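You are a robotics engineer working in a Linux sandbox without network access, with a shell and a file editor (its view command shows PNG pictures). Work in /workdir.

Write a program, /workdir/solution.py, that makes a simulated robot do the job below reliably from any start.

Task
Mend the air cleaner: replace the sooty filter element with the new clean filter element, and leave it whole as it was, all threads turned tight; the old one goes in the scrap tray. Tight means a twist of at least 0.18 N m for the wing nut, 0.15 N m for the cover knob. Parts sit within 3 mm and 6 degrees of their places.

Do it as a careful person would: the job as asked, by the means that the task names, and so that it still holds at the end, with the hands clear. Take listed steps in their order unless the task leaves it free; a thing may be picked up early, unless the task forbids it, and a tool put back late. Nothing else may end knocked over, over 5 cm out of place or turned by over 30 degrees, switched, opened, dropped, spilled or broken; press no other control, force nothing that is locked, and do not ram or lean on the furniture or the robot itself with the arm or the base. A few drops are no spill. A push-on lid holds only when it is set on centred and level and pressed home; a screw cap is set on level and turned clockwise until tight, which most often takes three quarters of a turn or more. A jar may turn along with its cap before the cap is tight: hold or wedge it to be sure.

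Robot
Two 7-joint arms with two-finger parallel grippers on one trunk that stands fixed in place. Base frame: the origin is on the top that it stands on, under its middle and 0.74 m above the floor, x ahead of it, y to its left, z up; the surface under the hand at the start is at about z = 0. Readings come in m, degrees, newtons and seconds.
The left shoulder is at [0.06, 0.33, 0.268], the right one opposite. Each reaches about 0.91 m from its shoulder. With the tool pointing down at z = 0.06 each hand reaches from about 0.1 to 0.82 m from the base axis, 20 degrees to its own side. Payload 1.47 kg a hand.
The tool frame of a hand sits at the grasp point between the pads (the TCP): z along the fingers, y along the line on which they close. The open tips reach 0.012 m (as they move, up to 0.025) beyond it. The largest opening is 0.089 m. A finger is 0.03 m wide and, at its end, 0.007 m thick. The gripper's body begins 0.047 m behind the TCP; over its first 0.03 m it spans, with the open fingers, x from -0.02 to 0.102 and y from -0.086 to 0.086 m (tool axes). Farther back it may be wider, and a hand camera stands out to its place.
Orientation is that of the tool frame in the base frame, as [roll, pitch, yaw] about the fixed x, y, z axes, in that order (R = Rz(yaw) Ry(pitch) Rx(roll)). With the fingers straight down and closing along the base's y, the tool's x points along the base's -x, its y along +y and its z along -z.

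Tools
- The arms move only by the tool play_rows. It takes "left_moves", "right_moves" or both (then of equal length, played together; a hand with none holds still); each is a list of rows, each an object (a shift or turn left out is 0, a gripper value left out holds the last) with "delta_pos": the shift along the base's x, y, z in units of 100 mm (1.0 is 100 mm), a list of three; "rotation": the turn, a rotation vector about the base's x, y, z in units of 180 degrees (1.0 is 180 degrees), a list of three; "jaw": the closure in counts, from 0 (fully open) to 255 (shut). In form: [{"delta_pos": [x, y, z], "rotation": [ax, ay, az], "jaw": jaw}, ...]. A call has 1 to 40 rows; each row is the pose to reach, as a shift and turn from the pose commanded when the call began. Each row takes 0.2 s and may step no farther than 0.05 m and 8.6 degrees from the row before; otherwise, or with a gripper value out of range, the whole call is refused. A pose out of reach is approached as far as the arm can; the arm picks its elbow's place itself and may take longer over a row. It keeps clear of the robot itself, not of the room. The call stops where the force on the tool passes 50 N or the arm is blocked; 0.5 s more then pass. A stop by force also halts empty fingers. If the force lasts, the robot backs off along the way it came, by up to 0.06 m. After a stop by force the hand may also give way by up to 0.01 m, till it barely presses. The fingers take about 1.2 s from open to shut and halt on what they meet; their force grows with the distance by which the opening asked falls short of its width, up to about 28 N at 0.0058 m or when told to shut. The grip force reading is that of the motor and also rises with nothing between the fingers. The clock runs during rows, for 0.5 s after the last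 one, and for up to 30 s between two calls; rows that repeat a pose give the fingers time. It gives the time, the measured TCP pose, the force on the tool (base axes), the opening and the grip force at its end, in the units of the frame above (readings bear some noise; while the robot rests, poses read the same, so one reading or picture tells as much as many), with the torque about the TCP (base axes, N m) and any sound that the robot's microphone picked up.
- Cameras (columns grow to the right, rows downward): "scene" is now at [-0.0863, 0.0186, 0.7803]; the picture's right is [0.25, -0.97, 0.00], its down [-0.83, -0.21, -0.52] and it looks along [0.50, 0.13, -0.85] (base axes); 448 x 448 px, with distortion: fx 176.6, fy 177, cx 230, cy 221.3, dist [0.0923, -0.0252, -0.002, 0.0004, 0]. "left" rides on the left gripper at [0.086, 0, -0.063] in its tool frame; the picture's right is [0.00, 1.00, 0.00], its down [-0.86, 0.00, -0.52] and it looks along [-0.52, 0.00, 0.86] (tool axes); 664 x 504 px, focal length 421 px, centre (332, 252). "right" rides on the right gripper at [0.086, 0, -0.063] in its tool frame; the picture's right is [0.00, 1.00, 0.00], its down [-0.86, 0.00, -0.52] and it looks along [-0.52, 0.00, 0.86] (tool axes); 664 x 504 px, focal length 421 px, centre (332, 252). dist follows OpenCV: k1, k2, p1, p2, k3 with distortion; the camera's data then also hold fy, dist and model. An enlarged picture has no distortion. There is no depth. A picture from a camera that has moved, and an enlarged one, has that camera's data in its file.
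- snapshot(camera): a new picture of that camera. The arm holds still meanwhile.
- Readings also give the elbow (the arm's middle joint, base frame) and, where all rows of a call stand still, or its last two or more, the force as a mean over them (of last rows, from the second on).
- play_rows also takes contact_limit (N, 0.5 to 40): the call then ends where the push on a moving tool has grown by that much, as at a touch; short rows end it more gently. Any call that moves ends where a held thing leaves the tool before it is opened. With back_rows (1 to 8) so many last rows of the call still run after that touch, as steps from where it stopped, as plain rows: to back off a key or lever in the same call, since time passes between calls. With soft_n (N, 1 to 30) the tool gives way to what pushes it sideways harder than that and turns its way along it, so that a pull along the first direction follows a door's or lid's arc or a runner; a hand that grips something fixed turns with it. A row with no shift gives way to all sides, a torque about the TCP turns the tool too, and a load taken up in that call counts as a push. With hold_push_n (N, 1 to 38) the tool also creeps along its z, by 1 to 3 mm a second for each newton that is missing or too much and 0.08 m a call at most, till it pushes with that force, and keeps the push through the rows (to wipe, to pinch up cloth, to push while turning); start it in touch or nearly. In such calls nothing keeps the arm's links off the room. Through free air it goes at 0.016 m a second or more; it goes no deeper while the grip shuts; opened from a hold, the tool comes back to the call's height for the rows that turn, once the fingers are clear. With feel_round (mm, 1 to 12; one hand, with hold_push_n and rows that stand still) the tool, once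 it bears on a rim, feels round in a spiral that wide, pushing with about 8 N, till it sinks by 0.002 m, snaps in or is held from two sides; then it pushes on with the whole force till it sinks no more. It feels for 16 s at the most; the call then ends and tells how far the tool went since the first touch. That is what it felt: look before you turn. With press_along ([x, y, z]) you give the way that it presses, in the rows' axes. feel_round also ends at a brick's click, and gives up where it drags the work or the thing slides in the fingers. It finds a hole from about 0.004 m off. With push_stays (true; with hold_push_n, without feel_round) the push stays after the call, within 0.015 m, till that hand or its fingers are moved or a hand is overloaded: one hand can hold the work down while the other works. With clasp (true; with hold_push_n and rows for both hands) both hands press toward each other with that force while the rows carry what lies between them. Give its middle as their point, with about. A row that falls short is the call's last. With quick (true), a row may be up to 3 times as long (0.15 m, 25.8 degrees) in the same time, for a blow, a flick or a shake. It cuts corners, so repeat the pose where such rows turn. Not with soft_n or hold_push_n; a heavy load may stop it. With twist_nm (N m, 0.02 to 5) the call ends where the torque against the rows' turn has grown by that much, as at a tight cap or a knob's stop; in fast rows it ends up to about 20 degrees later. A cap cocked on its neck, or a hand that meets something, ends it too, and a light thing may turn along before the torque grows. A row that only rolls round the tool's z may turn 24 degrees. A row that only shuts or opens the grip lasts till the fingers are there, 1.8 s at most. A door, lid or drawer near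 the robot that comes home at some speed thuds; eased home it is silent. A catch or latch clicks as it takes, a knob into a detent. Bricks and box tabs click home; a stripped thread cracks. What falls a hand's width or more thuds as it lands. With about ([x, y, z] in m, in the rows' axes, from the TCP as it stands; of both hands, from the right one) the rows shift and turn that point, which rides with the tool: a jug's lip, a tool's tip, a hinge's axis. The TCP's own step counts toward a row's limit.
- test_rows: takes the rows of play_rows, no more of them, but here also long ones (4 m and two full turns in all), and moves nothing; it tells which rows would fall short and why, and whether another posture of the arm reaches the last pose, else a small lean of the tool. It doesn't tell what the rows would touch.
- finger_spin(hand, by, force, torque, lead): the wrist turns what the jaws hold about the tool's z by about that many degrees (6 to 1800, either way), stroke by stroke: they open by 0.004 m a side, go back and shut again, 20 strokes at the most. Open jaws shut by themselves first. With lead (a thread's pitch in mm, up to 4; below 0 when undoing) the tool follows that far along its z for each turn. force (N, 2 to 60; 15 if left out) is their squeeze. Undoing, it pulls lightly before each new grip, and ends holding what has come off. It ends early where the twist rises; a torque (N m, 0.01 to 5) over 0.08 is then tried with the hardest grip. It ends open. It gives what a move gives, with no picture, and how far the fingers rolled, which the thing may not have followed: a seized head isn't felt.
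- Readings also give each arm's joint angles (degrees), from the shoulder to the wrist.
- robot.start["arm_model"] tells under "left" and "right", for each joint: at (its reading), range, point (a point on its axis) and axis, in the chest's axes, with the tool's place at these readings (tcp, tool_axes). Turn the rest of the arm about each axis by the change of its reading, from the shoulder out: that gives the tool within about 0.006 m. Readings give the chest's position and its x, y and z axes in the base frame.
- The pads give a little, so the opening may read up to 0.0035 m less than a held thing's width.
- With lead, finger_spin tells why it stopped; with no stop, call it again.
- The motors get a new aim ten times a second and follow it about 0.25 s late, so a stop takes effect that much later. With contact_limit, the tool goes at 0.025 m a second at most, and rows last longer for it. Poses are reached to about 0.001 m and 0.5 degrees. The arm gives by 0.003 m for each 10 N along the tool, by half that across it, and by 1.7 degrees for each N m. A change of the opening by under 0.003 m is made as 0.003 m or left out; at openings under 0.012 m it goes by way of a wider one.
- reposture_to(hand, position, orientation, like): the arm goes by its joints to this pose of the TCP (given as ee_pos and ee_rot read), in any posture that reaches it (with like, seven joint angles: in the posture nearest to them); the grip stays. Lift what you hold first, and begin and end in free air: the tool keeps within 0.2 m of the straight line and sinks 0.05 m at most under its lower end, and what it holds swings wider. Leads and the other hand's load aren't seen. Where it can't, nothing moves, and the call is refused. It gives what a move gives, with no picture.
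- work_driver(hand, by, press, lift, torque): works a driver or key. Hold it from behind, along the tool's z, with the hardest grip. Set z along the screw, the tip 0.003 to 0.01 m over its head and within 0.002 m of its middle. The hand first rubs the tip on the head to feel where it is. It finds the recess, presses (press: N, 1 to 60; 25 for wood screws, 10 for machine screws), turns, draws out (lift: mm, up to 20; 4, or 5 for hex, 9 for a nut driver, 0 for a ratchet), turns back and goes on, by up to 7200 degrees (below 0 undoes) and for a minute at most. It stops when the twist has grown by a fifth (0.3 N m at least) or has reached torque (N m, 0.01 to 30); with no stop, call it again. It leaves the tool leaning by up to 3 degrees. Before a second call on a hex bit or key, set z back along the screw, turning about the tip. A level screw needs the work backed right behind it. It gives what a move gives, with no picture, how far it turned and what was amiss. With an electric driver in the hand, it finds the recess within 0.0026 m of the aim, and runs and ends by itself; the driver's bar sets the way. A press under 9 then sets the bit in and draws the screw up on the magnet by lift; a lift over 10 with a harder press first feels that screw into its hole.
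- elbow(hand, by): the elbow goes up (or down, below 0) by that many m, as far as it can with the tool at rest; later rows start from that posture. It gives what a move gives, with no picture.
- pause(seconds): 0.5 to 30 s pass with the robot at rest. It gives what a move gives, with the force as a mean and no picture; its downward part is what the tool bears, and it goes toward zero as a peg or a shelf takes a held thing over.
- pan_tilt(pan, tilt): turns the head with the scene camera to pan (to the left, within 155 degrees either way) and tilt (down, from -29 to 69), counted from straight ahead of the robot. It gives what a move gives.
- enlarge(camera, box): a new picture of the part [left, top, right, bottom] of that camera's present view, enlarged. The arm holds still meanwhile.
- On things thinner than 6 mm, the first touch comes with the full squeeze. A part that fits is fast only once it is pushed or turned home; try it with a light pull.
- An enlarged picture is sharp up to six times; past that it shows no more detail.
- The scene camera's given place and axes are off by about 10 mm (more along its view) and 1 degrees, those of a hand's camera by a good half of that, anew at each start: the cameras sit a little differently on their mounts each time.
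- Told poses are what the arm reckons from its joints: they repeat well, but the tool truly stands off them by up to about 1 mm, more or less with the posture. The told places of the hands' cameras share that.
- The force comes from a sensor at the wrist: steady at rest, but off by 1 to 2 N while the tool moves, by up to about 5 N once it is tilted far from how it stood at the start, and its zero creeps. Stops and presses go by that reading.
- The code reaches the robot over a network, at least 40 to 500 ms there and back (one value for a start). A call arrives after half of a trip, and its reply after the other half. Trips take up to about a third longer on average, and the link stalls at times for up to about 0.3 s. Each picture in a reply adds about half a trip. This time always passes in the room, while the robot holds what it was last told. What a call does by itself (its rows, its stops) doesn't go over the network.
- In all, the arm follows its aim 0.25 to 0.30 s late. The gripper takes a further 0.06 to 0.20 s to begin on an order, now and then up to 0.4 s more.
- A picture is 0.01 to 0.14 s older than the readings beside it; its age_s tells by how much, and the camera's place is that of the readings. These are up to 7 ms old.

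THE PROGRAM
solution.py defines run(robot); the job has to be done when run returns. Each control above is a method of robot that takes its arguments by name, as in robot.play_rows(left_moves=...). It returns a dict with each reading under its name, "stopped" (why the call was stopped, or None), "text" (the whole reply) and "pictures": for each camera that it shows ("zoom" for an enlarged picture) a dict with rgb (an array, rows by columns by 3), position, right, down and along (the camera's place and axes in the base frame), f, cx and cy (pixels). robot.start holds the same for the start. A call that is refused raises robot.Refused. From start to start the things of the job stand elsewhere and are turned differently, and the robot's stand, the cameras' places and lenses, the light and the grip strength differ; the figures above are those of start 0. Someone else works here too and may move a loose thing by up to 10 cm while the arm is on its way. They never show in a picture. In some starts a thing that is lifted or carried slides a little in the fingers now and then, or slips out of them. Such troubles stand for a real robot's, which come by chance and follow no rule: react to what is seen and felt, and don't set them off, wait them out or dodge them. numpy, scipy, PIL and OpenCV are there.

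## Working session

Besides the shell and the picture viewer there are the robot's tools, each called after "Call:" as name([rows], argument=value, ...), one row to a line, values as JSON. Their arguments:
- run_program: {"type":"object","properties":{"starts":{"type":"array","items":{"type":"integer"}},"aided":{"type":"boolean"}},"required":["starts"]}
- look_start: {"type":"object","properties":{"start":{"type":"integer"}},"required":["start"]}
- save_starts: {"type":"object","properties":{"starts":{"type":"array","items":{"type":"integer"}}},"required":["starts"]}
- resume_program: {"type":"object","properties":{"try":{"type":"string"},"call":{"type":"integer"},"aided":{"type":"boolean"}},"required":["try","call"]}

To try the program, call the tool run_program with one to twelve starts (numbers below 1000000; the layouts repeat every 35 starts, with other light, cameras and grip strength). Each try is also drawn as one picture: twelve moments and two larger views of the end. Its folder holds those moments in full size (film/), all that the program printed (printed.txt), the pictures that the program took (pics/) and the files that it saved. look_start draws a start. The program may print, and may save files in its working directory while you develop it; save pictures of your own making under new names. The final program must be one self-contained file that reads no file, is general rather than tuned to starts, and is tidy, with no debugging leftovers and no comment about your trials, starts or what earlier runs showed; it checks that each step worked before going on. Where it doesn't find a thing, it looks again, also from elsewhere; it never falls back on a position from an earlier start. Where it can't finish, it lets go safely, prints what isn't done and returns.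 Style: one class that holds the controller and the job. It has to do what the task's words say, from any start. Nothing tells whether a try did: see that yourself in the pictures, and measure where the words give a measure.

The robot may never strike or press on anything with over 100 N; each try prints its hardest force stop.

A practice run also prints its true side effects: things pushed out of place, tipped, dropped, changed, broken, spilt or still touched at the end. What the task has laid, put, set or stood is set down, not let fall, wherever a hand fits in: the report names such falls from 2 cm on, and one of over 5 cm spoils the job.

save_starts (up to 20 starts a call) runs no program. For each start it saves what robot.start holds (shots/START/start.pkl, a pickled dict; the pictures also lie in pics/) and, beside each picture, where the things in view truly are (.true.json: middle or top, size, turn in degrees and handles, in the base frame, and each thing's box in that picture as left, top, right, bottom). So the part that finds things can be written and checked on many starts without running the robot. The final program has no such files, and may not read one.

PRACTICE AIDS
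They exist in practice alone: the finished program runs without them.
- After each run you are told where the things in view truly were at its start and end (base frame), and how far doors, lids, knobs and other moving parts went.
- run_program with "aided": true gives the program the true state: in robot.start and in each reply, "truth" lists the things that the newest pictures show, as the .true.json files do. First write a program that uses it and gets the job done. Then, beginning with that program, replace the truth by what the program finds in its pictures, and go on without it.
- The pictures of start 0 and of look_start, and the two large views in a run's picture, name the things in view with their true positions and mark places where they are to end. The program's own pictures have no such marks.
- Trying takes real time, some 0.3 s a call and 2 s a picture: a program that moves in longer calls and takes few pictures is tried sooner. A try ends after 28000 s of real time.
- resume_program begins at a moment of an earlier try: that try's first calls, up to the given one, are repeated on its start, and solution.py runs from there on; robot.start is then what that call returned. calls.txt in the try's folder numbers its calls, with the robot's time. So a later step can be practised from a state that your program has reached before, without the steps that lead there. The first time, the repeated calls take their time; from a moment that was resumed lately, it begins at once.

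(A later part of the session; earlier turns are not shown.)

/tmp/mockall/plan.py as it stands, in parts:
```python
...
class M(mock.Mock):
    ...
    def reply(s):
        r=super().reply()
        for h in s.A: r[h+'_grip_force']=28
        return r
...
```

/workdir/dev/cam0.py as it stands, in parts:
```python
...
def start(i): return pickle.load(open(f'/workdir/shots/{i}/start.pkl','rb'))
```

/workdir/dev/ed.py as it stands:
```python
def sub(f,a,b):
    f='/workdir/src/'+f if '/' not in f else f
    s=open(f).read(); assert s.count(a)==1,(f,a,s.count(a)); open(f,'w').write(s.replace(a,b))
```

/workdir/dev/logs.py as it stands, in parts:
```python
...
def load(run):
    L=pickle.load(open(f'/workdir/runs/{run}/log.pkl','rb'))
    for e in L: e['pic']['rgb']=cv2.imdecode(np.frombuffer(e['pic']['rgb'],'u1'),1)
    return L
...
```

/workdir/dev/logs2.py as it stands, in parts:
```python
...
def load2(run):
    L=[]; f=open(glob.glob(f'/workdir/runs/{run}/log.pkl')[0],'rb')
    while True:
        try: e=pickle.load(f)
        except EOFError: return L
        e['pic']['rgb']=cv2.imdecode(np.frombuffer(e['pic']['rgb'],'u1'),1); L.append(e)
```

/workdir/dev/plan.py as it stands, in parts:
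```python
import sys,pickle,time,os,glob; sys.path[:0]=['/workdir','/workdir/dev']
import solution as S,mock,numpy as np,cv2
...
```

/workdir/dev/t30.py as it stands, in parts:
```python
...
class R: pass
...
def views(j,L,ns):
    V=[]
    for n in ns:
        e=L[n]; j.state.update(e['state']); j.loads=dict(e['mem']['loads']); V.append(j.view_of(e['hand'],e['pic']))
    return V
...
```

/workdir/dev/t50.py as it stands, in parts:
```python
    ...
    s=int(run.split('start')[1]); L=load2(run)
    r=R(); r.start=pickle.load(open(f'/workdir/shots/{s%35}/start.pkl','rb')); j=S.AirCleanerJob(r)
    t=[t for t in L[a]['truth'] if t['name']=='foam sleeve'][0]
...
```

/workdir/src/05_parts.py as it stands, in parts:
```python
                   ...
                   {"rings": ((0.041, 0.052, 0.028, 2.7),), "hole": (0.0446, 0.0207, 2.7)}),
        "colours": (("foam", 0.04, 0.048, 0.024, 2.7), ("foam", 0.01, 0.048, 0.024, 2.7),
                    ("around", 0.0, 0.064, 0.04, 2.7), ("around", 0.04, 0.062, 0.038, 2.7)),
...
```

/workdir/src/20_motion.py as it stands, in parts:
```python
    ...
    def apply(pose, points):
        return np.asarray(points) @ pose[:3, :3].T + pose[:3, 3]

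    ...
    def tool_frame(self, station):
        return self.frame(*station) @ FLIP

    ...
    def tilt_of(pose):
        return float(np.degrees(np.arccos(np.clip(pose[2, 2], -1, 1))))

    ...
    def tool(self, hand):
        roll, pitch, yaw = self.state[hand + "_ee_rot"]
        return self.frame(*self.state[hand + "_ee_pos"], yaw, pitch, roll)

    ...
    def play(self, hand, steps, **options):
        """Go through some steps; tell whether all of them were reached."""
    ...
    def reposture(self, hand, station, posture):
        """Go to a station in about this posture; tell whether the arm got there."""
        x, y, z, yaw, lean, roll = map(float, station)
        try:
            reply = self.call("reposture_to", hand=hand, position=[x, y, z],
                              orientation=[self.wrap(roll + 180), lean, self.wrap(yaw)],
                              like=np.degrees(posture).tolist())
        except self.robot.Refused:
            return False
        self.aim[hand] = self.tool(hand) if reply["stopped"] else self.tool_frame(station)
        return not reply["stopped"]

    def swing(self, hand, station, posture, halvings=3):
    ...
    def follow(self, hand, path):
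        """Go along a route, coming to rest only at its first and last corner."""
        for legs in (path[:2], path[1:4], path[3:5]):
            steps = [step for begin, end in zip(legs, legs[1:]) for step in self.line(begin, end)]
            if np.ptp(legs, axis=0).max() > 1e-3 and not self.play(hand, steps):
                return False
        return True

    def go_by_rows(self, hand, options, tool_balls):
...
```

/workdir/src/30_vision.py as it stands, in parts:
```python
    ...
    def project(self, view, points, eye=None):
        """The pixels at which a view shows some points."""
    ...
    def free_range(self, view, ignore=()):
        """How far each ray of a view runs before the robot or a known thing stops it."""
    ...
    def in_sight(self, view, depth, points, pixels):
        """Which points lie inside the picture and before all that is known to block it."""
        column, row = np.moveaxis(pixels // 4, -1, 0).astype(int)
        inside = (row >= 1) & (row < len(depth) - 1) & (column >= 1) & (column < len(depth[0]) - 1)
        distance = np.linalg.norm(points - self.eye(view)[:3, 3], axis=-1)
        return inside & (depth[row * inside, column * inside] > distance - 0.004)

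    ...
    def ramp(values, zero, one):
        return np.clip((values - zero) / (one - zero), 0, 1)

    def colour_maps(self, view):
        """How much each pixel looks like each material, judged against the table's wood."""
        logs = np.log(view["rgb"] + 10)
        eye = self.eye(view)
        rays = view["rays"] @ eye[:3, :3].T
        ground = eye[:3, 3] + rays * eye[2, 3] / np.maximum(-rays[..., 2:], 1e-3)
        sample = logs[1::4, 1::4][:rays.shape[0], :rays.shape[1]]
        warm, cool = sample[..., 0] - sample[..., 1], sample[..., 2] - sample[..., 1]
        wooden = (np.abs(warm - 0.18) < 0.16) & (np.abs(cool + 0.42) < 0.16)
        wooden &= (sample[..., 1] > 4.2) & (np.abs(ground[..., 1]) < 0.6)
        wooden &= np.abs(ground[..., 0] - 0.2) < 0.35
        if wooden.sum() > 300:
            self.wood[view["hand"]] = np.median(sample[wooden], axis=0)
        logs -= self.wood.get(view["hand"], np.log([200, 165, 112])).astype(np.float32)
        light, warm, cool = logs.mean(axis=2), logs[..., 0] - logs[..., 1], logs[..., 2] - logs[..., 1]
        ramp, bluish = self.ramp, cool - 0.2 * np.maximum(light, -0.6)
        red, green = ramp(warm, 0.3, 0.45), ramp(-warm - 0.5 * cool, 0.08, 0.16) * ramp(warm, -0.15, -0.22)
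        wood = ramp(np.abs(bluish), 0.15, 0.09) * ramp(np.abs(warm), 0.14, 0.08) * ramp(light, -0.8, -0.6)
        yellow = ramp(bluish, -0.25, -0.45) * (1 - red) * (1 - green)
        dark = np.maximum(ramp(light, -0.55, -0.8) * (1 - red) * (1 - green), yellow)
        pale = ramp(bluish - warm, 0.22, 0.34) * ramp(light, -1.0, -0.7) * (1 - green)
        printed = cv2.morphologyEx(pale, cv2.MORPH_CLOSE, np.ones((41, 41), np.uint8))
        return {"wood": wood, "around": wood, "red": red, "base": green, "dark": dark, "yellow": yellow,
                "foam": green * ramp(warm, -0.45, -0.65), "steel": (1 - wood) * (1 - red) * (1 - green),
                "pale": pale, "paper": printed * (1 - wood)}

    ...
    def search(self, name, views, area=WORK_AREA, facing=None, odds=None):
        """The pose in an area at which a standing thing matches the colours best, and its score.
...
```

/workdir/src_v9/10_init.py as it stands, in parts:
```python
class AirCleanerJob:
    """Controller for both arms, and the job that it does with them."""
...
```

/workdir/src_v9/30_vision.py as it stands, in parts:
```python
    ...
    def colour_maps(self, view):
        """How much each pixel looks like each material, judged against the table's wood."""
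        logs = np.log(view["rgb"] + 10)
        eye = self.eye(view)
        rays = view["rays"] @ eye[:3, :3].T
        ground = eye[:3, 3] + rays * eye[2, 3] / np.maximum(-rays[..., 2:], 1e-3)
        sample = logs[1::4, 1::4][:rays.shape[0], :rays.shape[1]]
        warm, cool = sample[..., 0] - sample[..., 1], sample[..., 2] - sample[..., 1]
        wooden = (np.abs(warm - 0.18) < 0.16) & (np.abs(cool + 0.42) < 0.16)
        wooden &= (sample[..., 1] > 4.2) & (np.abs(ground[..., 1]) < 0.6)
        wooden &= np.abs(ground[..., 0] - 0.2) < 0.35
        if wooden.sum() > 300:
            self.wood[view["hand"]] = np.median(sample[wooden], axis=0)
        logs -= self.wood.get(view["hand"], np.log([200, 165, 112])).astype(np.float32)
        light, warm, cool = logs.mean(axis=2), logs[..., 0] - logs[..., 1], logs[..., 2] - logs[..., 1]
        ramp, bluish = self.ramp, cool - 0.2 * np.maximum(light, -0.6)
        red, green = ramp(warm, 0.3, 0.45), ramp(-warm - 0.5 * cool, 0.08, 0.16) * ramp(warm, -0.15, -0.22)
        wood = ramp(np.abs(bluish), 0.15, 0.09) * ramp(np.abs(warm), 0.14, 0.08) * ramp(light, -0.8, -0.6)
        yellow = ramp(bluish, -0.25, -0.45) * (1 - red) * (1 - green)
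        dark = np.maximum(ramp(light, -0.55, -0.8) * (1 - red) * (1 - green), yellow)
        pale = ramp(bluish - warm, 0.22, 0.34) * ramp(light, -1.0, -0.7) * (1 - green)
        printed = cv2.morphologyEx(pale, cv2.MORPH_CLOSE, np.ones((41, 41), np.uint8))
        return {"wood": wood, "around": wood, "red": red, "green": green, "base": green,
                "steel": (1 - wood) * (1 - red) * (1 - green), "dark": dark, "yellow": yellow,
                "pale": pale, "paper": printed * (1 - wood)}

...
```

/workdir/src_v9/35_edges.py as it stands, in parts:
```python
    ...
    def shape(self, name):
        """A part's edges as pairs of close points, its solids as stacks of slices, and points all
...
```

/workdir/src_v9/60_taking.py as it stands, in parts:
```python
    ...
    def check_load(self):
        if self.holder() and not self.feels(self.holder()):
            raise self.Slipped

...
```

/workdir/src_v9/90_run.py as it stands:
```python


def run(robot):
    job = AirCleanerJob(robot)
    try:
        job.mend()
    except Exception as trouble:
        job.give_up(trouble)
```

```bash
cd /workdir; python3 - <<'E'
import sys; sys.path.insert(0,'/workdir/dev')
from ed import sub
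sub('30_vision.py','''        return {"wood": wood, "around": wood, "red": red, "base": green, "dark": dark, "yellow": yellow,
                "foam": green * ramp(warm, -0.45, -0.65), "steel": (1 - wood) * (1 - red) * (1 - green),
                "pale": pale, "paper": printed * (1 - wood)}''','''        return {"wood": wood, "around": wood, "red": red, "green": green, "base": green,
                "foam": green * ramp(warm, -0.45, -0.65), "steel": (1 - wood) * (1 - red) * (1 - green),
                "dark": dark, "yellow": yellow, "pale": pale, "paper": printed * (1 - wood)}''')
sub('05_parts.py','''(("foam", 0.04, 0.048, 0.024, 2.7), ("foam", 0.01, 0.048, 0.024, 2.7),''','''(("foam", 0.04, 0.048, 0.024, 2.7), ("green", 0.01, 0.048, 0.024, 2.7),''')
sub('20_motion.py','''            if np.ptp(legs, axis=0).max() > 1e-3 and not self.play(hand, steps):
                return False
        return True''','''            if np.ptp(legs, axis=0).max() > 1e-3 and not self.play(hand, steps):
                return False
            self.check_load()
        return True''')
sub('20_motion.py','''        self.aim[hand] = self.tool(hand) if reply["stopped"] else self.tool_frame(station)
''','''        self.aim[hand] = self.tool(hand) if reply["stopped"] else self.tool_frame(station)
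        self.check_load()
''')
E
dev/build.sh src/90_run.py; cd dev; python3 t47.py; grep -n "sleeve" ../runs/040_start231/out.txt | cut -c1-120 | head -40; python3 - <<'E'
import re
L=open('/workdir/runs/040_start231/out.txt').read().split('\n')
i=[k for k,l in enumerate(L) if 'TAKE' in l and 'sleeve' in l][1]
for l in L[i-3:i+45]: print(l[:170])
E
```

```text
[ 0.    -0.004  0.003 -0.352 -0.007 -0.208] [ 0.099  0.181  0.    89.961  0.     0.   ]
[ 0.119  0.15   0.    84.     0.     0.   ] 0.27046412229537964
  17.0 0.40 [  0.134   0.149   0.047 -88.9    -3.063 177.128]
  16.0 0.41 [ 0.127  0.149  0.005 83.312 -2.331  1.946]
  8.3 0.34 [  0.146   0.187   0.05  -75.035 -12.741 151.226]
  7.4 0.37 [ 0.123  0.157  0.016 90.941  7.739 41.911]
  21.9 0.45 [  0.133   0.148   0.047 -89.99   -1.269 172.06 ]
  18.7 0.42 [  0.136   0.147   0.045 -90.171  -0.612 170.155]
[  0.133   0.148   0.047 -89.99   -1.269 172.06 ] 0.4461538461538462
510 [ 61.676 124.451  76.122]
510 [38.094 50.725 31.875]
510 [16.332 30.582  8.933]
505 [144.625 127.031 114.127]
505 [30.982 44.488 24.072]
484 [22.2   72.2   27.471]
484 [35.444 49.598 29.82 ]
331:[290 560 1054] measure sleeve shift [-0.1 -0.1  0.4 -0.   0.2 -0.1] merit 0.94 err [ 1.3 -0.4  0.4  0.1]  0.2s
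332:[290 560 1054] LINE UP right sleeve (array([ 0.051, -0.17 ,  0.131, 90.119,  0.   ,  0.   ]), 'span 0.0560 price 0.0
338:[295 572 1074] TAKE right sleeve True
345:[301 589 1122] measure sleeve shift [ 0.2 -0.6 -0.1 -0.   0.1  0. ] merit 0.88 err [-0.5  0.2  0.1 -0.1] tilt 1 5.5s
346:[301 589 1122] SET DOWN sleeve tilt 0 [   0.051   -0.6      0.049 -134.998   -0.076   -0.   ]
356:[310 603 1149] measure sleeve shift [-0.1  0.8 -0.1 -0.4  0.   0. ] merit 0.95 err [-0.4  0.5 -0.1 -0.4]  0.7s
444:[374 728 1441] measure sleeve shift [ 0.8 -0.3 -0.   0.   0.   0. ] merit 0.94 err [-1.2  0.2 -0.  -0.4]  0.7s
445:[374 728 1441] LINE UP right sleeve (array([   0.05 ,   -0.601,    0.036, -135.363,    0.   ,   -0.   ]), 'span 0.05
451:[379 736 1451] TAKE right sleeve True
462:[389 755 1503] measure sleeve shift [  8.7   2.3 -12.5   0.9  -1.6  -0. ] merit 0.37 err [-1.5  9.1 11.6  0.9]  6.4s
463:[389 755 1508] measure sleeve shift [  8.7   2.3 -12.5   0.9  -1.6  -0. ] merit 0.37 err [-1.5  9.1 11.6  0.9]  5.6s
471:[397 774 1540] FIND sleeve
479:[404 784 1557] measure sleeve shift [-0.9  0.7  1.1 -0.3  0.   0. ] merit 0.90 err [ 0.9  0.   1.1 -0.3]  0.5s
480:[404 784 1557] measure sleeve shift [-0.7 -0.1  0.9  1.   0.   0. ] merit 0.58 err [ 0.3 -0.2 40.1 -1. ]  0.4s
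481:[404 784 1558] measure sleeve shift [-0.  -0.2  1.1 -2.2  0.   0. ] merit 0.91 err [ 0.9  0.   1.1 -0.3]  0.2s
482:[404 784 1559] measure sleeve shift [ 0.1 -1.5 -0.6 -2.7  0.   0.1] merit 0.57 err [ 0.4 -0.2 40.4 -0.9]  0.3s
483:[404 784 1560] measure sleeve shift [ 1.7 -1.1 -1.8 -1.  -0.  -1.4] merit 0.38 err [-1.5 -1.7 25.7  1.3]  0.3s
484:[404 784 1561] measure sleeve shift [ 1.1  2.8  0.1 -3.   0.   1.1] merit 0.35 err [ 0.  -1.4 28.5  2.6]  0.3s
485:[404 784 1563] measure sleeve shift [-1.8  2.7  0.1 -1.3  4.5  5.6] merit 0.56 err [ 0.8 -0.1 41.6 -0.4]  0.5s
486:[404 784 1564] measure sleeve shift [-2.2  4.3  3.5  0.5  4.4  9.5] merit 0.88 err [ 0.6 -0.1  0.8 -0.2]  1.0s
487:[404 784 1565] measure sleeve shift [ 0.5 -0.5  0.1  2.8  8.1 -2.9] merit 0.40 err [ 23.    5.1 -29.8  12.5]  0.4s
488:[404 784 1566] measure sleeve shift [ 0.4  2.4  2.  -8.5  1.4 -3.2] merit 0.25 err [ 15.3 -38.3 -34.2 -32.1]  0.4s
489:[404 784 1566] measure sleeve shift [ 0.4  0.5  1.9 -0.1  7.8 -3.2] merit 0.34 err [ 19.5  -9.7 -32.2  10.6]  0.4s
490:[404 784 1571] measure sleeve shift [ -3.4   4.4 -14.6   1.  -14.3   0. ] merit 0.25 err [ 4.5  6.2 59.3  0.9]  4.3s
491:[404 784 1576] measure sleeve shift [ 17.1   8.6 -14.7   5.5 -16.8   0. ] merit 0.21 err [ 8.8 -4.6 51.9  5.7]  4.8s
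492:[404 784 1582] measure sleeve shift [ 11.9   5.5 -11.7   7.5   1.6   0. ] merit 0.28 err [ 8.6  4.7 59.   7.2]  5.8s
493:[404 784 1588] measure sleeve shift [ 15.5  10.3 -10.6   7.5 -18.1   0. ] merit 0.28 err [ 5.2  9.4 56.   5.7]  5.4s
494:[404 784 1592] measure sleeve shift [ 11.3  -4.9 -12.4   8.2  -3.9   0. ] merit 0.27 err [ 5.1  6.8 57.9  8.3]  4.4s
495:[404 784 1600] measure sleeve shift [17.7 -1.9 14.7  0.2  9.5  0. ] merit 0.33 err [ 2.1 22.1 79.6  0.3]  7.9s
496:[404 784 1605] measure sleeve shift [  9.2  -5.3 -12.2  -5.   -0.    0. ] merit 0.28 err [-5.6  4.4 59.  -4.8]  4.6s
497:[404 784 1609] measure sleeve shift [13.1 -7.9  5.6  5.7 19.3  0. ] merit 0.47 err [-13.5   7.   78.3   4.3]  3.9s
498:[404 784 1610] measure sleeve shift [ 0.1 -0.   0.   0.  -0.2 -0. ] merit 0.91 err [ 0.9 -0.   1.1 -0.2]  0.6s
499:[404 784 1611] measure sleeve shift [ 0.1 -0.   0.   0.  -0.2 -0. ] merit 0.91 err [ 0.9 -0.   1.1 -0.2]  0.5s
500:[404 784 1611] MADE OUT sleeve [ 0.0519 -0.17    0.1036] yaw -90 tilt 0 merit 0.90 TRUE [0.051, -0.17, 0.103] yaw 90
501:[404 784 1611] FOUND sleeve stack [  0.052  -0.17    0.083 -90.261   0.      0.   ]
511:[411 822 1651] measure sleeve shift [ 0.1  0.1 -0.5  0.1 -0.2  0. ] merit 0.92 err [ 0.7 -0.   0.6 -0.1]  0.2s
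512:[411 822 1651] LINE UP right sleeve (array([ 0.052, -0.17 ,  0.132, 89.869,  0.   ,  0.   ]), 'span 0.0560 price 4.0
518:[416 834 1668] TAKE right sleeve True
523:[420 836 1676] measure sleeve shift [ 0.6 -0.5 -0.8  0.   0.1 -0. ] merit 0.95 err [ 1.2  0.2  0.3 -0.2]  3.3s
535:[429 854 1707] measure sleeve shift [ 0.5 -0.4  0.3  0.  -0.2  0.1] merit 0.95 err [ 0.8 -0.2  0.3  0.1]  0.3s
[377 733 1446]    play r 9 {'contact_limit': 6} [   0.0495   -0.6009    0.0357 -135.4   ] w 0.0751 0.0 F [ 0.  -0.2 -0.3] Tz 0.0 q [-61 -15 -37 168 -22  25  58] 
[378 735 1450]    play r 1  [   0.0495   -0.601     0.0362 -135.4   ] w 0.0524 5.0 F [ 0.1 -0.3 -0.4] Tz 0.0 q [-61 -15 -36 168 -22  25  58] stopped in row 1 (right hand)
[379 736 1451]    play r 8  [   0.0494   -0.6013    0.0569 -135.4   ] w 0.0528 4.1 F [ 0.2 -0.3 -1. ] Tz -0.01 q [-63 -21 -35 168 -23  32  59] stopped in row 3 (right han
[379 736 1451] TAKE right sleeve True
[380 741 1462]    play r 9  [   0.0495   -0.6013    0.3803 -135.3   ] w 0.0512 2.0 F [ 0.   0.  -0.6] Tz -0.01 q [-62 -42 -18 125 -12  95  58] 
[381 742 1464]    play r 2  [   0.0495   -0.6014    0.3805 -135.3   ] w 0.0516 2.0 F [ 0.1 -0.2 -0.5] Tz 0.0 q [-62 -42 -18 125 -12  95  58] 
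[382 745 1472]    repo r 0  [  0.2654  -0.3144   0.3904 -22.7   ] w 0.0512 1.3 F [ 0.  -0.5 -0.5] Tz -0.01 q [ 46 -56 -18 128 -16 105  54] 
[383 748 1479]    repo r 0  [ 0.0508 -0.1706  0.3811 90.2   ] w 0.0512 1.2 F [ 0.  -0.1 -0.7] Tz -0.01 q [149 -68 -18 132 -19 114  44] 
[384 748 1483]    test every row is in reach
[385 750 1486]    play r 2  [ 0.0332 -0.2068  0.4034 76.6   ] w 0.0516 1.2 F [-0.2 -0.3 -0.8] Tz -0.01 q [143 -66 -11 130 -11 116  57] 
[386 752 1490]    play r 5  [  0.0818  -0.1734   0.3902 103.1   ] w 0.0516 1.8 F [-0.3 -0.3 -0.4] Tz -0.01 q [151 -71 -20 130 -21 118  30] 
[387 753 1493]    play r 4  [ 0.0507 -0.1711  0.2482 89.9   ] w 0.0512 1.8 F [ 0.  -0.1 -0.5] Tz 0.0 q [142 -82 -25 158 -26 101  43] 
[387 753 1493] approach right 2 -> 1 42.0s
[389 755 1496]    look 39 right [ 0.0509 -0.171   0.248  90.     -0.1     0.2   ]
[389 755 1503] measure sleeve shift [  8.7   2.3 -12.5   0.9  -1.6  -0. ] merit 0.37 err [-1.5  9.1 11.6  0.9]  6.4s
[389 755 1508] measure sleeve shift [  8.7   2.3 -12.5   0.9  -1.6  -0. ] merit 0.37 err [-1.5  9.1 11.6  0.9]  5.6s
[389 755 1509] measure cleaner shift [-0.3 -0.  -0.2 -0.   0.   0. ] merit 0.89 err [  53.1 -330.5   -0.     0.1]  0.4s
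[390 762 1517]    play r 1  [ 0.0508 -0.171   0.2479 90.    ] w 0.0508 0.1 F [ 0.1 -0.2 -0.3] Tz 0.0 q [142 -81 -25 158 -26 101  43] 
[391 762 1518]    play r 1  [ 0.0506 -0.1704  0.2358 89.9   ] w 0.0508 0.3 F [-0.2 -0.2 -0.3] Tz 0.0 q [142 -82 -26 160 -26 100  43] 
[392 768 1528]    play r 24 {'contact_limit': 4} [ 0.0512 -0.1701  0.1457 90.    ] w 0.0508 0.5 F [-0.9 -0.8  0.7] Tz 0.02 q [134 -87 -38 175 -38  92  40] stopped in row 
[395 772 1537]    play r 1  [ 0.0511 -0.1701  0.1459 89.9   ] w 0.0716 0.2 F [ 0.1 -0.2 -0.4] Tz 0.0 q [134 -87 -38 175 -38  92  40] 
[396 773 1539]    play r 5  [ 0.0507 -0.1709  0.2061 90.    ] w 0.0716 0.0 F [-0.3 -0.2 -0.6] Tz -0.01 q [140 -84 -29 165 -30  98  42] 
[397 774 1540]    play r 1  [ 0.0508 -0.1707  0.206  89.9   ] w 0.0716 0.1 F [-0.2 -0.3 -0.3] Tz -0.01 q [139 -85 -29 165 -30  98  42] 
[397 774 1540] FIND sleeve
[398 776 1543]    play r 4  [ 0.0507 -0.1708  0.3308 90.    ] w 0.0716 0.1 F [ 0.  -0.4 -0.6] Tz -0.01 q [145 -73 -20 143 -20 108  43] 
[399 777 1545]    play r 2  [ 0.0516 -0.1408  0.3297 90.    ] w 0.0716 0.1 F [-0.2 -0.3 -0.6] Tz -0.01 q [146 -69 -24 141 -23 105  41] 
[399 777 1545] approach right 48 -> 13 4.5s
[401 778 1547]    look 40 right [ 0.0516 -0.141   0.3297 90.     -0.1     0.2   ]
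[402 782 1553]    play r 16  [  0.077   -0.1858   0.3304 -29.8   ] w 0.0716 0.1 F [-0.2 -0.1  0. ] Tz 0.0 q [ 98 -68  -6 145  -6 103 124] 
[402 782 1553] approach right 48 -> 45 5.6s
[404 784 1556]    look 41 right [  0.077   -0.1857   0.3305 -29.7      0.1      0.1   ]
[404 784 1557] measure sleeve shift [-0.9  0.7  1.1 -0.3  0.   0. ] merit 0.90 err [ 0.9  0.   1.1 -0.3]  0.5s
[404 784 1557] measure sleeve shift [-0.7 -0.1  0.9  1.   0.   0. ] merit 0.58 err [ 0.3 -0.2 40.1 -1. ]  0.4s
[404 784 1558] measure sleeve shift [-0.  -0.2  1.1 -2.2  0.   0. ] merit 0.91 err [ 0.9  0.   1.1 -0.3]  0.2s
[404 784 1559] measure sleeve shift [ 0.1 -1.5 -0.6 -2.7  0.   0.1] merit 0.57 err [ 0.4 -0.2 40.4 -0.9]  0.3s
[404 784 1560] measure sleeve shift [ 1.7 -1.1 -1.8 -1.  -0.  -1.4] merit 0.38 err [-1.5 -1.7 25.7  1.3]  0.3s
[404 784 1561] measure sleeve shift [ 1.1  2.8  0.1 -3.   0.   1.1] merit 0.35 err [ 0.  -1.4 28.5  2.6]  0.3s
[404 784 1563] measure sleeve shift [-1.8  2.7  0.1 -1.3  4.5  5.6] merit 0.56 err [ 0.8 -0.1 41.6 -0.4]  0.5s
[404 784 1564] measure sleeve shift [-2.2  4.3  3.5  0.5  4.4  9.5] merit 0.88 err [ 0.6 -0.1  0.8 -0.2]  1.0s
[404 784 1565] measure sleeve shift [ 0.5 -0.5  0.1  2.8  8.1 -2.9] merit 0.40 err [ 23.    5.1 -29.8  12.5]  0.4s
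[404 784 1566] measure sleeve shift [ 0.4  2.4  2.  -8.5  1.4 -3.2] merit 0.25 err [ 15.3 -38.3 -34.2 -32.1]  0.4s
[404 784 1566] measure sleeve shift [ 0.4  0.5  1.9 -0.1  7.8 -3.2] merit 0.34 err [ 19.5  -9.7 -32.2  10.6]  0.4s
[404 784 1571] measure sleeve shift [ -3.4   4.4 -14.6   1.  -14.3   0. ] merit 0.25 err [ 4.5  6.2 59.3  0.9]  4.3s
[404 784 1576] measure sleeve shift [ 17.1   8.6 -14.7   5.5 -16.8   0. ] merit 0.21 err [ 8.8 -4.6 51.9  5.7]  4.8s
[404 784 1582] measure sleeve shift [ 11.9   5.5 -11.7   7.5   1.6   0. ] merit 0.28 err [ 8.6  4.7 59.   7.2]  5.8s
[404 784 1588] measure sleeve shift [ 15.5  10.3 -10.6   7.5 -18.1   0. ] merit 0.28 err [ 5.2  9.4 56.   5.7]  5.4s
[404 784 1592] measure sleeve shift [ 11.3  -4.9 -12.4   8.2  -3.9   0. ] merit 0.27 err [ 5.1  6.8 57.9  8.3]  4.4s
[404 784 1600] measure sleeve shift [17.7 -1.9 14.7  0.2  9.5  0. ] merit 0.33 err [ 2.1 22.1 79.6  0.3]  7.9s
```

```bash
cd /workdir; python3 - <<'E'
import sys; sys.path.insert(0,'/workdir/dev')
from ed import sub
sub('30_vision.py','ramp(warm, -0.45, -0.65)','ramp(warm, -0.62, -0.8)')
sub('05_parts.py','''(("foam", 0.04, 0.048, 0.024, 2.7), ("green", 0.01, 0.048, 0.024, 2.7),
                    ("around", 0.0, 0.064, 0.04, 2.7), ("around", 0.04, 0.062, 0.038, 2.7)),
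        "score": 0.45''','''(("foam", 0.025, 0.048, 0.024, 2.7), ("green", 0.04, 0.048, 0.024, 2.7),
                    ("green", 0.01, 0.048, 0.024, 2.7), ("around", 0.0, 0.064, 0.04, 2.7),
                    ("around", 0.04, 0.062, 0.038, 2.7)),
        "score": 0.42''')
E
dev/build.sh src/90_run.py; cd dev; python3 t47.py | head -12; grep -n "stopped in row" ../runs/040_start231/out.txt | grep -n "^4[45]" | cut -c1-600
cat > t49.py <<'E'
"""Search score and share of foam colour for the sleeve in logged views."""
from t30 import *
import glob,os
for run in sorted(os.path.basename(os.path.dirname(f)) for f in glob.glob('/workdir/runs/0[34]*/log.pkl')):
    s=int(run.split('start')[1]); L=load2(run)
    r=R(); r.start=pickle.load(open(f'/workdir/shots/{s%35}/start.pkl','rb')); j=S.AirCleanerJob(r)
    C=[n for n,e in enumerate(L) if 'sleeve' in e['mem']['things'] and e['hand'] in e['mem']['mounts'] and not any(e['mem']['loads'].values()) and np.linalg.norm(np.subtract(e['state'][e['hand']+'_ee_pos'][:2],e['mem']['things']['sleeve'][:2,3]))<0.1]
    o=[]
    for n in C[:1]+C[1:][-2:]:
        m=L[n]['mem']; j.__dict__.update(m); j.things=dict(j.things); j.stack=dict(j.stack); pose=j.things.pop('sleeve')
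        v=views(j,L,[n])[0]; x,y=pose[:2,3]
        place,sc=j.search('sleeve',[v],(x-.05,y-.05,x+.05,y+.05))
        c=j.apply(pose,j.shape('sleeve')[2]); px=j.project(v,c[None]); seen=j.in_sight(v,j.free_range(v),c[None],px)
        f=[cv2.remap(v['colours'][k],px,None,cv2.INTER_LINEAR)[seen].mean() for k in('green','foam')]
        o.append('sc %.2f green %.2f foam %.2f t%2.0f'%(sc,*f,j.tilt_of(pose)))
    if o: print(run,' | '.join(o),flush=True)
E
time python3 t49.py
```

```text
[ 0.    -0.004  0.003 -0.352 -0.007 -0.208] [ 0.099  0.181  0.    89.961  0.     0.   ]
[  0.096   0.136   0.    168.      0.      0.   ] 0.2621424198150635
[  0.096   0.136   0.    168.      0.      0.   ] 0.0
510 [ 61.676 124.451  76.122]
510 [38.094 50.725 31.875]
510 [16.332 30.582  8.933]
505 [144.625 127.031 114.127]
505 [30.982 44.488 24.072]
484 [22.2   72.2   27.471]
484 [35.444 49.598 29.82 ]
8:449:[378 735 1450]    play r 1  [   0.0495   -0.601     0.0362 -135.4   ] w 0.0524 5.0 F [ 0.1 -0.3 -0.4] Tz 0.0 q [-61 -15 -36 168 -22  25  58] stopped in row 1 (right hand): the held thing left the tool; the commanded pose is now the measured one
9:450:[379 736 1451]    play r 8  [   0.0494   -0.6013    0.0569 -135.4   ] w 0.0528 4.1 F [ 0.2 -0.3 -1. ] Tz -0.01 q [-63 -21 -35 168 -23  32  59] stopped in row 3 (right hand): the held thing left the tool; the commanded pose is now the measured one
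031_start39 sc 0.53 green 0.95 foam 0.86 t 0 | sc 0.54 green 0.99 foam 0.83 t 0
032_start39 sc 0.54 green 0.96 foam 0.83 t 0
033_start0 sc 0.69 green 0.93 foam 0.83 t 0 | sc 0.68 green 0.97 foam 0.83 t 0
033_start11 sc 0.70 green 0.92 foam 0.85 t 0 | sc 0.72 green 0.95 foam 0.82 t 0
033_start15 sc 0.70 green 0.95 foam 0.84 t 0 | sc 0.70 green 0.98 foam 0.85 t 0 | sc 0.71 green 0.98 foam 0.84 t 0
033_start34 sc 0.65 green 0.94 foam 0.82 t 0
033_start4 sc 0.72 green 0.97 foam 0.84 t 0 | sc 0.72 green 0.95 foam 0.83 t 0
033_start6 sc 0.70 green 0.94 foam 0.82 t 0 | sc 0.70 green 0.96 foam 0.84 t 0
034_start1 sc 0.47 green 0.99 foam 0.87 t90 | sc 0.71 green 0.97 foam 0.83 t 0
034_start12 sc 0.71 green 0.91 foam 0.81 t 0 | sc 0.53 green 0.97 foam 0.76 t90 | sc 0.70 green 0.96 foam 0.82 t 0
034_start14 sc 0.71 green 0.93 foam 0.80 t 0
034_start18 sc 0.70 green 0.92 foam 0.80 t 0 | sc 0.72 green 0.93 foam 0.82 t 0
034_start2 sc 0.69 green 0.93 foam 0.86 t 0 | sc 0.69 green 0.96 foam 0.83 t 0
034_start22 sc 0.65 green 0.96 foam 0.83 t 0 | sc 0.65 green 0.97 foam 0.83 t 0
034_start25 sc 0.71 green 0.92 foam 0.84 t 0 | sc 0.71 green 0.97 foam 0.83 t 0
034_start26 sc 0.71 green 0.91 foam 0.79 t 0 | sc 0.71 green 0.96 foam 0.82 t 0 | sc 0.71 green 0.97 foam 0.81 t 0
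034_start33 sc 0.71 green 0.94 foam 0.81 t 0 | sc 0.70 green 0.94 foam 0.82 t 0
034_start34 sc 0.65 green 0.94 foam 0.83 t 0
034_start8 sc 0.69 green 0.91 foam 0.85 t 0 | sc 0.70 green 0.98 foam 0.84 t 0
034_start9 sc 0.70 green 0.98 foam 0.83 t 0 | sc 0.70 green 0.95 foam 0.83 t 0
035_start106 sc 0.71 green 0.93 foam 0.83 t 0 | sc 0.69 green 0.96 foam 0.84 t 0
035_start110 sc 0.70 green 0.92 foam 0.82 t 0 | sc 0.70 green 0.94 foam 0.81 t 0
035_start115 sc 0.70 green 0.94 foam 0.81 t 0 | sc 0.70 green 0.96 foam 0.82 t 0
035_start118 sc 0.72 green 0.93 foam 0.83 t 0 | sc 0.72 green 0.92 foam 0.83 t 0 | sc 0.71 green 0.82 foam 0.76 t 0
035_start119 sc 0.71 green 0.94 foam 0.85 t 0 | sc 0.69 green 0.96 foam 0.82 t 0 | sc 0.70 green 0.91 foam 0.85 t 0
035_start120 sc 0.72 green 0.92 foam 0.82 t 0 | sc 0.53 green 0.97 foam 0.91 t78 | sc 0.72 green 0.92 foam 0.85 t 0
035_start123 sc 0.72 green 0.91 foam 0.79 t 0 | sc 0.71 green 0.94 foam 0.81 t 0 | sc 0.66 green 0.91 foam 0.87 t 0
035_start126 sc 0.72 green 0.94 foam 0.83 t 0 | sc 0.71 green 0.97 foam 0.87 t 0
035_start128 sc 0.71 green 0.97 foam 0.83 t 0 | sc 0.72 green 0.97 foam 0.83 t 0
035_start130 sc 0.69 green 0.95 foam 0.82 t 0 | sc 0.72 green 0.97 foam 0.82 t 0 | sc 0.72 green 0.94 foam 0.85 t 0
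035_start139 sc 0.71 green 0.97 foam 0.82 t 0 | sc 0.70 green 0.97 foam 0.82 t 0
037_start139 sc 0.69 green 0.94 foam 0.86 t 0 | sc 0.71 green 0.74 foam 0.67 t 0 | sc 0.69 green 0.91 foam 0.86 t 0
038_start148 sc 0.69 green 0.92 foam 0.79 t 0 | sc 0.68 green 0.90 foam 0.82 t 0
038_start149 sc 0.70 green 0.92 foam 0.87 t 0 | sc 0.72 green 0.95 foam 0.83 t 0
038_start152 sc 0.61 green 0.97 foam 0.83 t 0
038_start154 sc 0.69 green 0.96 foam 0.83 t 0 | sc 0.15 green nan foam nan t90 | sc 0.17 green 0.61 foam 0.00 t90
038_start158 sc 0.67 green 0.96 foam 0.84 t 0 | sc 0.68 green 0.98 foam 0.85 t 0
038_start161 sc 0.57 green 0.96 foam 0.80 t90 | sc 0.68 green 0.93 foam 0.85 t 0 | sc 0.70 green 0.95 foam 0.83 t 0
038_start163 sc 0.69 green 0.91 foam 0.87 t 0 | sc 0.68 green 0.97 foam 0.82 t 0
038_start165 sc 0.71 green 0.97 foam 0.82 t 0 | sc 0.43 green 0.21 foam 0.20 t 0 | sc 0.70 green 0.98 foam 0.83 t 0
038_start170 sc 0.71 green 0.97 foam 0.83 t 0 | sc 0.70 green 0.96 foam 0.83 t 0
038_start172 sc 0.69 green 0.98 foam 0.84 t 0 | sc 0.71 green 0.90 foam 0.85 t 0
039_start10 sc 0.69 green 0.94 foam 0.83 t 0 | sc 0.49 green 0.97 foam 0.89 t90 | sc 0.55 green 0.97 foam 0.88 t90
040_start213 sc 0.72 green 0.93 foam 0.81 t 0 | sc 0.70 green 0.97 foam 0.83 t 0
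040_start214 sc 0.71 green 0.94 foam 0.84 t 0 | sc 0.69 green 0.97 foam 0.84 t 0
040_start218 sc 0.68 green 0.92 foam 0.82 t 0 | sc 0.66 green 0.93 foam 0.86 t 0
040_start219 sc 0.65 green 0.90 foam 0.83 t 0 | sc 0.63 green 0.94 foam 0.82 t 0
040_start223 sc 0.71 green 0.95 foam 0.82 t 0 | sc 0.71 green 0.97 foam 0.83 t 0
040_start224 sc 0.71 green 0.88 foam 0.78 t 0 | sc 0.63 green 0.95 foam 0.79 t 0 | sc 0.70 green 0.97 foam 0.83 t 0
040_start225 sc 0.70 green 0.89 foam 0.82 t 0 | sc 0.67 green 0.95 foam 0.83 t 0
040_start231 sc 0.61 green 0.90 foam 0.76 t 0 | sc 0.51 green 0.94 foam 0.79 t 0
040_start233 sc 0.69 green 0.95 foam 0.83 t 0 | sc 0.69 green 0.94 foam 0.81 t 0
040_start237 sc 0.69 green 0.91 foam 0.81 t 0 | sc 0.69 green 0.91 foam 0.81 t 0 | sc 0.71 green 0.96 foam 0.82 t 0
040_start240 sc 0.71 green 0.91 foam 0.85 t 0 | sc 0.69 green 0.95 foam 0.83 t 0
040_start242 sc 0.70 green 0.93 foam 0.83 t 0 | sc 0.68 green 0.95 foam 0.84 t 0/workdir/dev/t49.py:14: RuntimeWarning: Mean of empty slice.
  f=[cv2.remap(v['colours'][k],px,None,cv2.INTER_LINEAR)[seen].mean() for k in('green','foam')]
numpy/_core/_methods.py:144: RuntimeWarning: invalid value encountered in divide
  ret = ret.dtype.type(ret / rcount)

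real	0m51.734s
user	0m48.046s
sys	0m1.940s
```

```bash
cd /workdir; grep -h "left the tool" runs/03[3-9]*/out.txt runs/040*/out.txt | grep -v "^\[.*SLIPPED" | sed -E 's/ q \[.*\] stopped/ stopped/; s/: the held.*//' | cut -c1-170 | head -60; grep -c "SLIPPED in" runs/03[3-9]*/out.txt runs/040*/out.txt | awk -F: '{s+=$2} END {print s}'
```

```text
[347 667 940]    play l 1  [ 0.3806  0.4503  0.0495 -0.1   ] w 0.0515 1.4 F [ 0.1 -0.1  0.5] Tz 0.02 stopped in row 1 (left hand)
[395 806 1091]    play r 8  [-0.1312  0.2092  0.0556 45.    ] w 0.0513 1.7 F [-0.4 -1.  -0.4] Tz -0.02 stopped in row 1 (right hand)
[353 754 1086]    play l 1  [ 0.0998  0.6002  0.0491 89.9   ] w 0.0575 1.0 F [-0.5 -0.3  0.2] Tz -0.01 stopped in row 1 (left hand)
[800 1612 2350]    play r 8  [ 0.2658 -0.1273  0.0569 91.6   ] w 0.0515 1.5 F [ 0.5  0.6 -0.3] Tz 0.0 stopped in row 1 (right hand)
[351 656 1032]    play l 1  [ 0.2794  0.4889  0.0492 89.1   ] w 0.0521 6.2 F [ 0.1 -0.3  0.2] Tz 0.0 stopped in row 1 (left hand)
[376 697 1090]    play l 1  [ 0.2811  0.4894  0.0488 89.    ] w 0.0515 2.6 F [ 0.1 -0.1  0.1] Tz 0.0 stopped in row 1 (left hand)
[369 716 1087]    play r 9  [  0.5607  -0.2008   0.0549 134.6   ] w 0.0517 1.8 F [0.1 0.9 0.2] Tz 0.0 stopped in row 1 (right hand)
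[357 749 1350]    play l 4  [   0.6316    0.2078    0.2657 -131.1   ] w 0.0515 1.4 F [-0.3  0.1  0.1] Tz 0.01 stopped in row 4 (left hand)
[330 672 1265]    play r 1  [ 0.3402  0.0898  0.0493 90.3   ] w 0.0528 5.9 F [-0.7 -0.8  0.4] Tz 0.01 stopped in row 1 (right hand)
[405 823 1513]    play l 6 {'contact_limit': 3} [  0.2119   0.1604   0.0538 -44.8   ] w 0.0508 2.1 F [ 0.2  0.  -0.2] Tz 0.01 stopped in row 6 (left hand)
[451 895 1614]    play l 1  [  0.2105   0.1412   0.0494 -90.2   ] w 0.0517 1.7 F [ 0.5 -0.3  1.1] Tz 0.01 stopped in row 1 (left hand)
[339 685 1284]    play r 1  [ 0.5302  0.0202  0.0485 -0.1   ] w 0.0545 6.7 F [-1.6  0.1  1.1] Tz -0.01 stopped in row 1 (right hand)
[378 756 1416]    play r 8  [ 0.5316  0.0192  0.0604 -0.5   ] w 0.0515 1.7 F [-1.3  0.5 -0.2] Tz -0.01 stopped in row 2 (right hand)
[465 982 1786]    play r 1  [  0.1988   0.2278   0.0484 -90.1   ] w 0.0545 0.6 F [-0.1  0.   0. ] Tz -0.02 stopped in row 1 (right hand)
[388 756 1436]    play r 24 {'contact_limit': 4} [ 0.0506 -0.1721  0.1531 91.    ] w 0.0524 3.4 F [-0.4  0.4  0.3] Tz 0.02 stopped in row 22 (right hand)
[431 841 1592]    play r 24 {'contact_limit': 4} [ 0.0512 -0.1714  0.1563 90.3   ] w 0.0517 2.6 F [-0.9  0.1  0.7] Tz 0.01 stopped in row 20 (right hand)
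[687 1384 2280]    play r 1  [ -0.1107  -0.541    0.0496 179.8   ] w 0.0515 1.6 F [-0.3  0.3  0.6] Tz 0.03 q [-96 -20 -39 168 -24  30  68] stops so far: 3, the hardest at
[382 828 1500]    play r 8  [  0.0194  -0.6001   0.0576 -45.    ] w 0.0515 2.1 F [-1.3  0.8 -0.4] Tz -0.02 stopped in row 1 (right hand)
[505 1039 1922]    play r 24 {'contact_limit': 4} [ 0.0506 -0.1706  0.1552 89.7   ] w 0.0517 3.1 F [-0.4 -0.2  0.1] Tz 0.01 stopped in row 20 (right hand)
[381 1061 1993]    play l 1  [ -0.069    0.5693   0.0485 135.2   ] w 0.0518 2.4 F [0.7 0.6 1. ] Tz -0.04 stopped in row 1 (left hand)
[491 1362 2343]    play r 6 {'contact_limit': 3} [  -0.0842   -0.5649    0.054  -134.9   ] w 0.052 1.4 F [-1.2 -0.2 -0.2] Tz -0.01 stopped in row 5 (right hand)
[446 1261 2198]    play r 1  [ -0.1003  -0.5693   0.0497 -45.    ] w 0.0519 2.4 F [-1.1  0.3  2. ] Tz 0.0 stopped in row 1 (right hand)
[406 793 1554]    play r 1  [-0.1896 -0.4316  0.0492 44.5   ] w 0.0577 1.1 F [-0.4 -0.1 -0.2] Tz -0.02 stopped in row 1 (right hand)
[597 1253 2527]    play r 1  [-0.0219 -0.5838  0.0715 43.2   ] w 0.0363 2.8 F [-0.3 -0.8 -0.6] Tz 0.0 stopped in row 1 (right hand)
[629 1319 2642]    play r 1  [  0.021   -0.6034   0.0495 -60.5   ] w 0.0363 1.7 F [ 0.  -0.9 -0.5] Tz 0.0 stopped in row 1 (right hand)
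[466 884 1699]    play r 1  [ 0.25    0.0106  0.0355 90.2   ] w 0.0515 1.9 F [0.2 0.3 0.1] Tz 0.01 stopped in row 1 (right hand)
[424 848 1550]    play l 6 {'contact_limit': 3} [ -0.3153  -0.066    0.0407 -45.1   ] w 0.0515 1.8 F [ 0.1 -0.5 -0.3] Tz 0.01 stopped in row 6 (left hand)
[399 772 1511]    play r 1  [0.2005 0.2219 0.0355 0.6   ] w 0.0517 2.2 F [ 0.2 -0.4  0.9] Tz -0.01 stopped in row 1 (right hand)
[400 773 1512]    play r 9  [0.2004 0.2214 0.0425 0.6   ] w 0.0517 1.7 F [ 0.2 -0.5  0.3] Tz -0.01 stopped in row 1 (right hand)
[378 735 1450]    play r 1  [   0.0495   -0.601     0.0362 -135.4   ] w 0.0524 5.0 F [ 0.1 -0.3 -0.4] Tz 0.0 stopped in row 1 (right hand)
[379 736 1451]    play r 8  [   0.0494   -0.6013    0.0569 -135.4   ] w 0.0528 4.1 F [ 0.2 -0.3 -1. ] Tz -0.01 stopped in row 3 (right hand)
[332 639 1127]    play r 1  [  0.3905  -0.4302   0.0362 135.1   ] w 0.052 2.5 F [ 0.9 -0.4 -0.2] Tz 0.0 stopped in row 1 (right hand)
[333 640 1130]    play r 8  [  0.3897  -0.4299   0.0661 135.    ] w 0.0515 1.9 F [ 0.2 -0.4 -0.5] Tz 0.0 stopped in row 4 (right hand)
[364 784 1467]    play l 1  [ 0.2109  0.5501  0.0359 90.1   ] w 0.0536 6.3 F [ 0.  -0.3  0.5] Tz 0.0 stopped in row 1 (left hand)
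29
```

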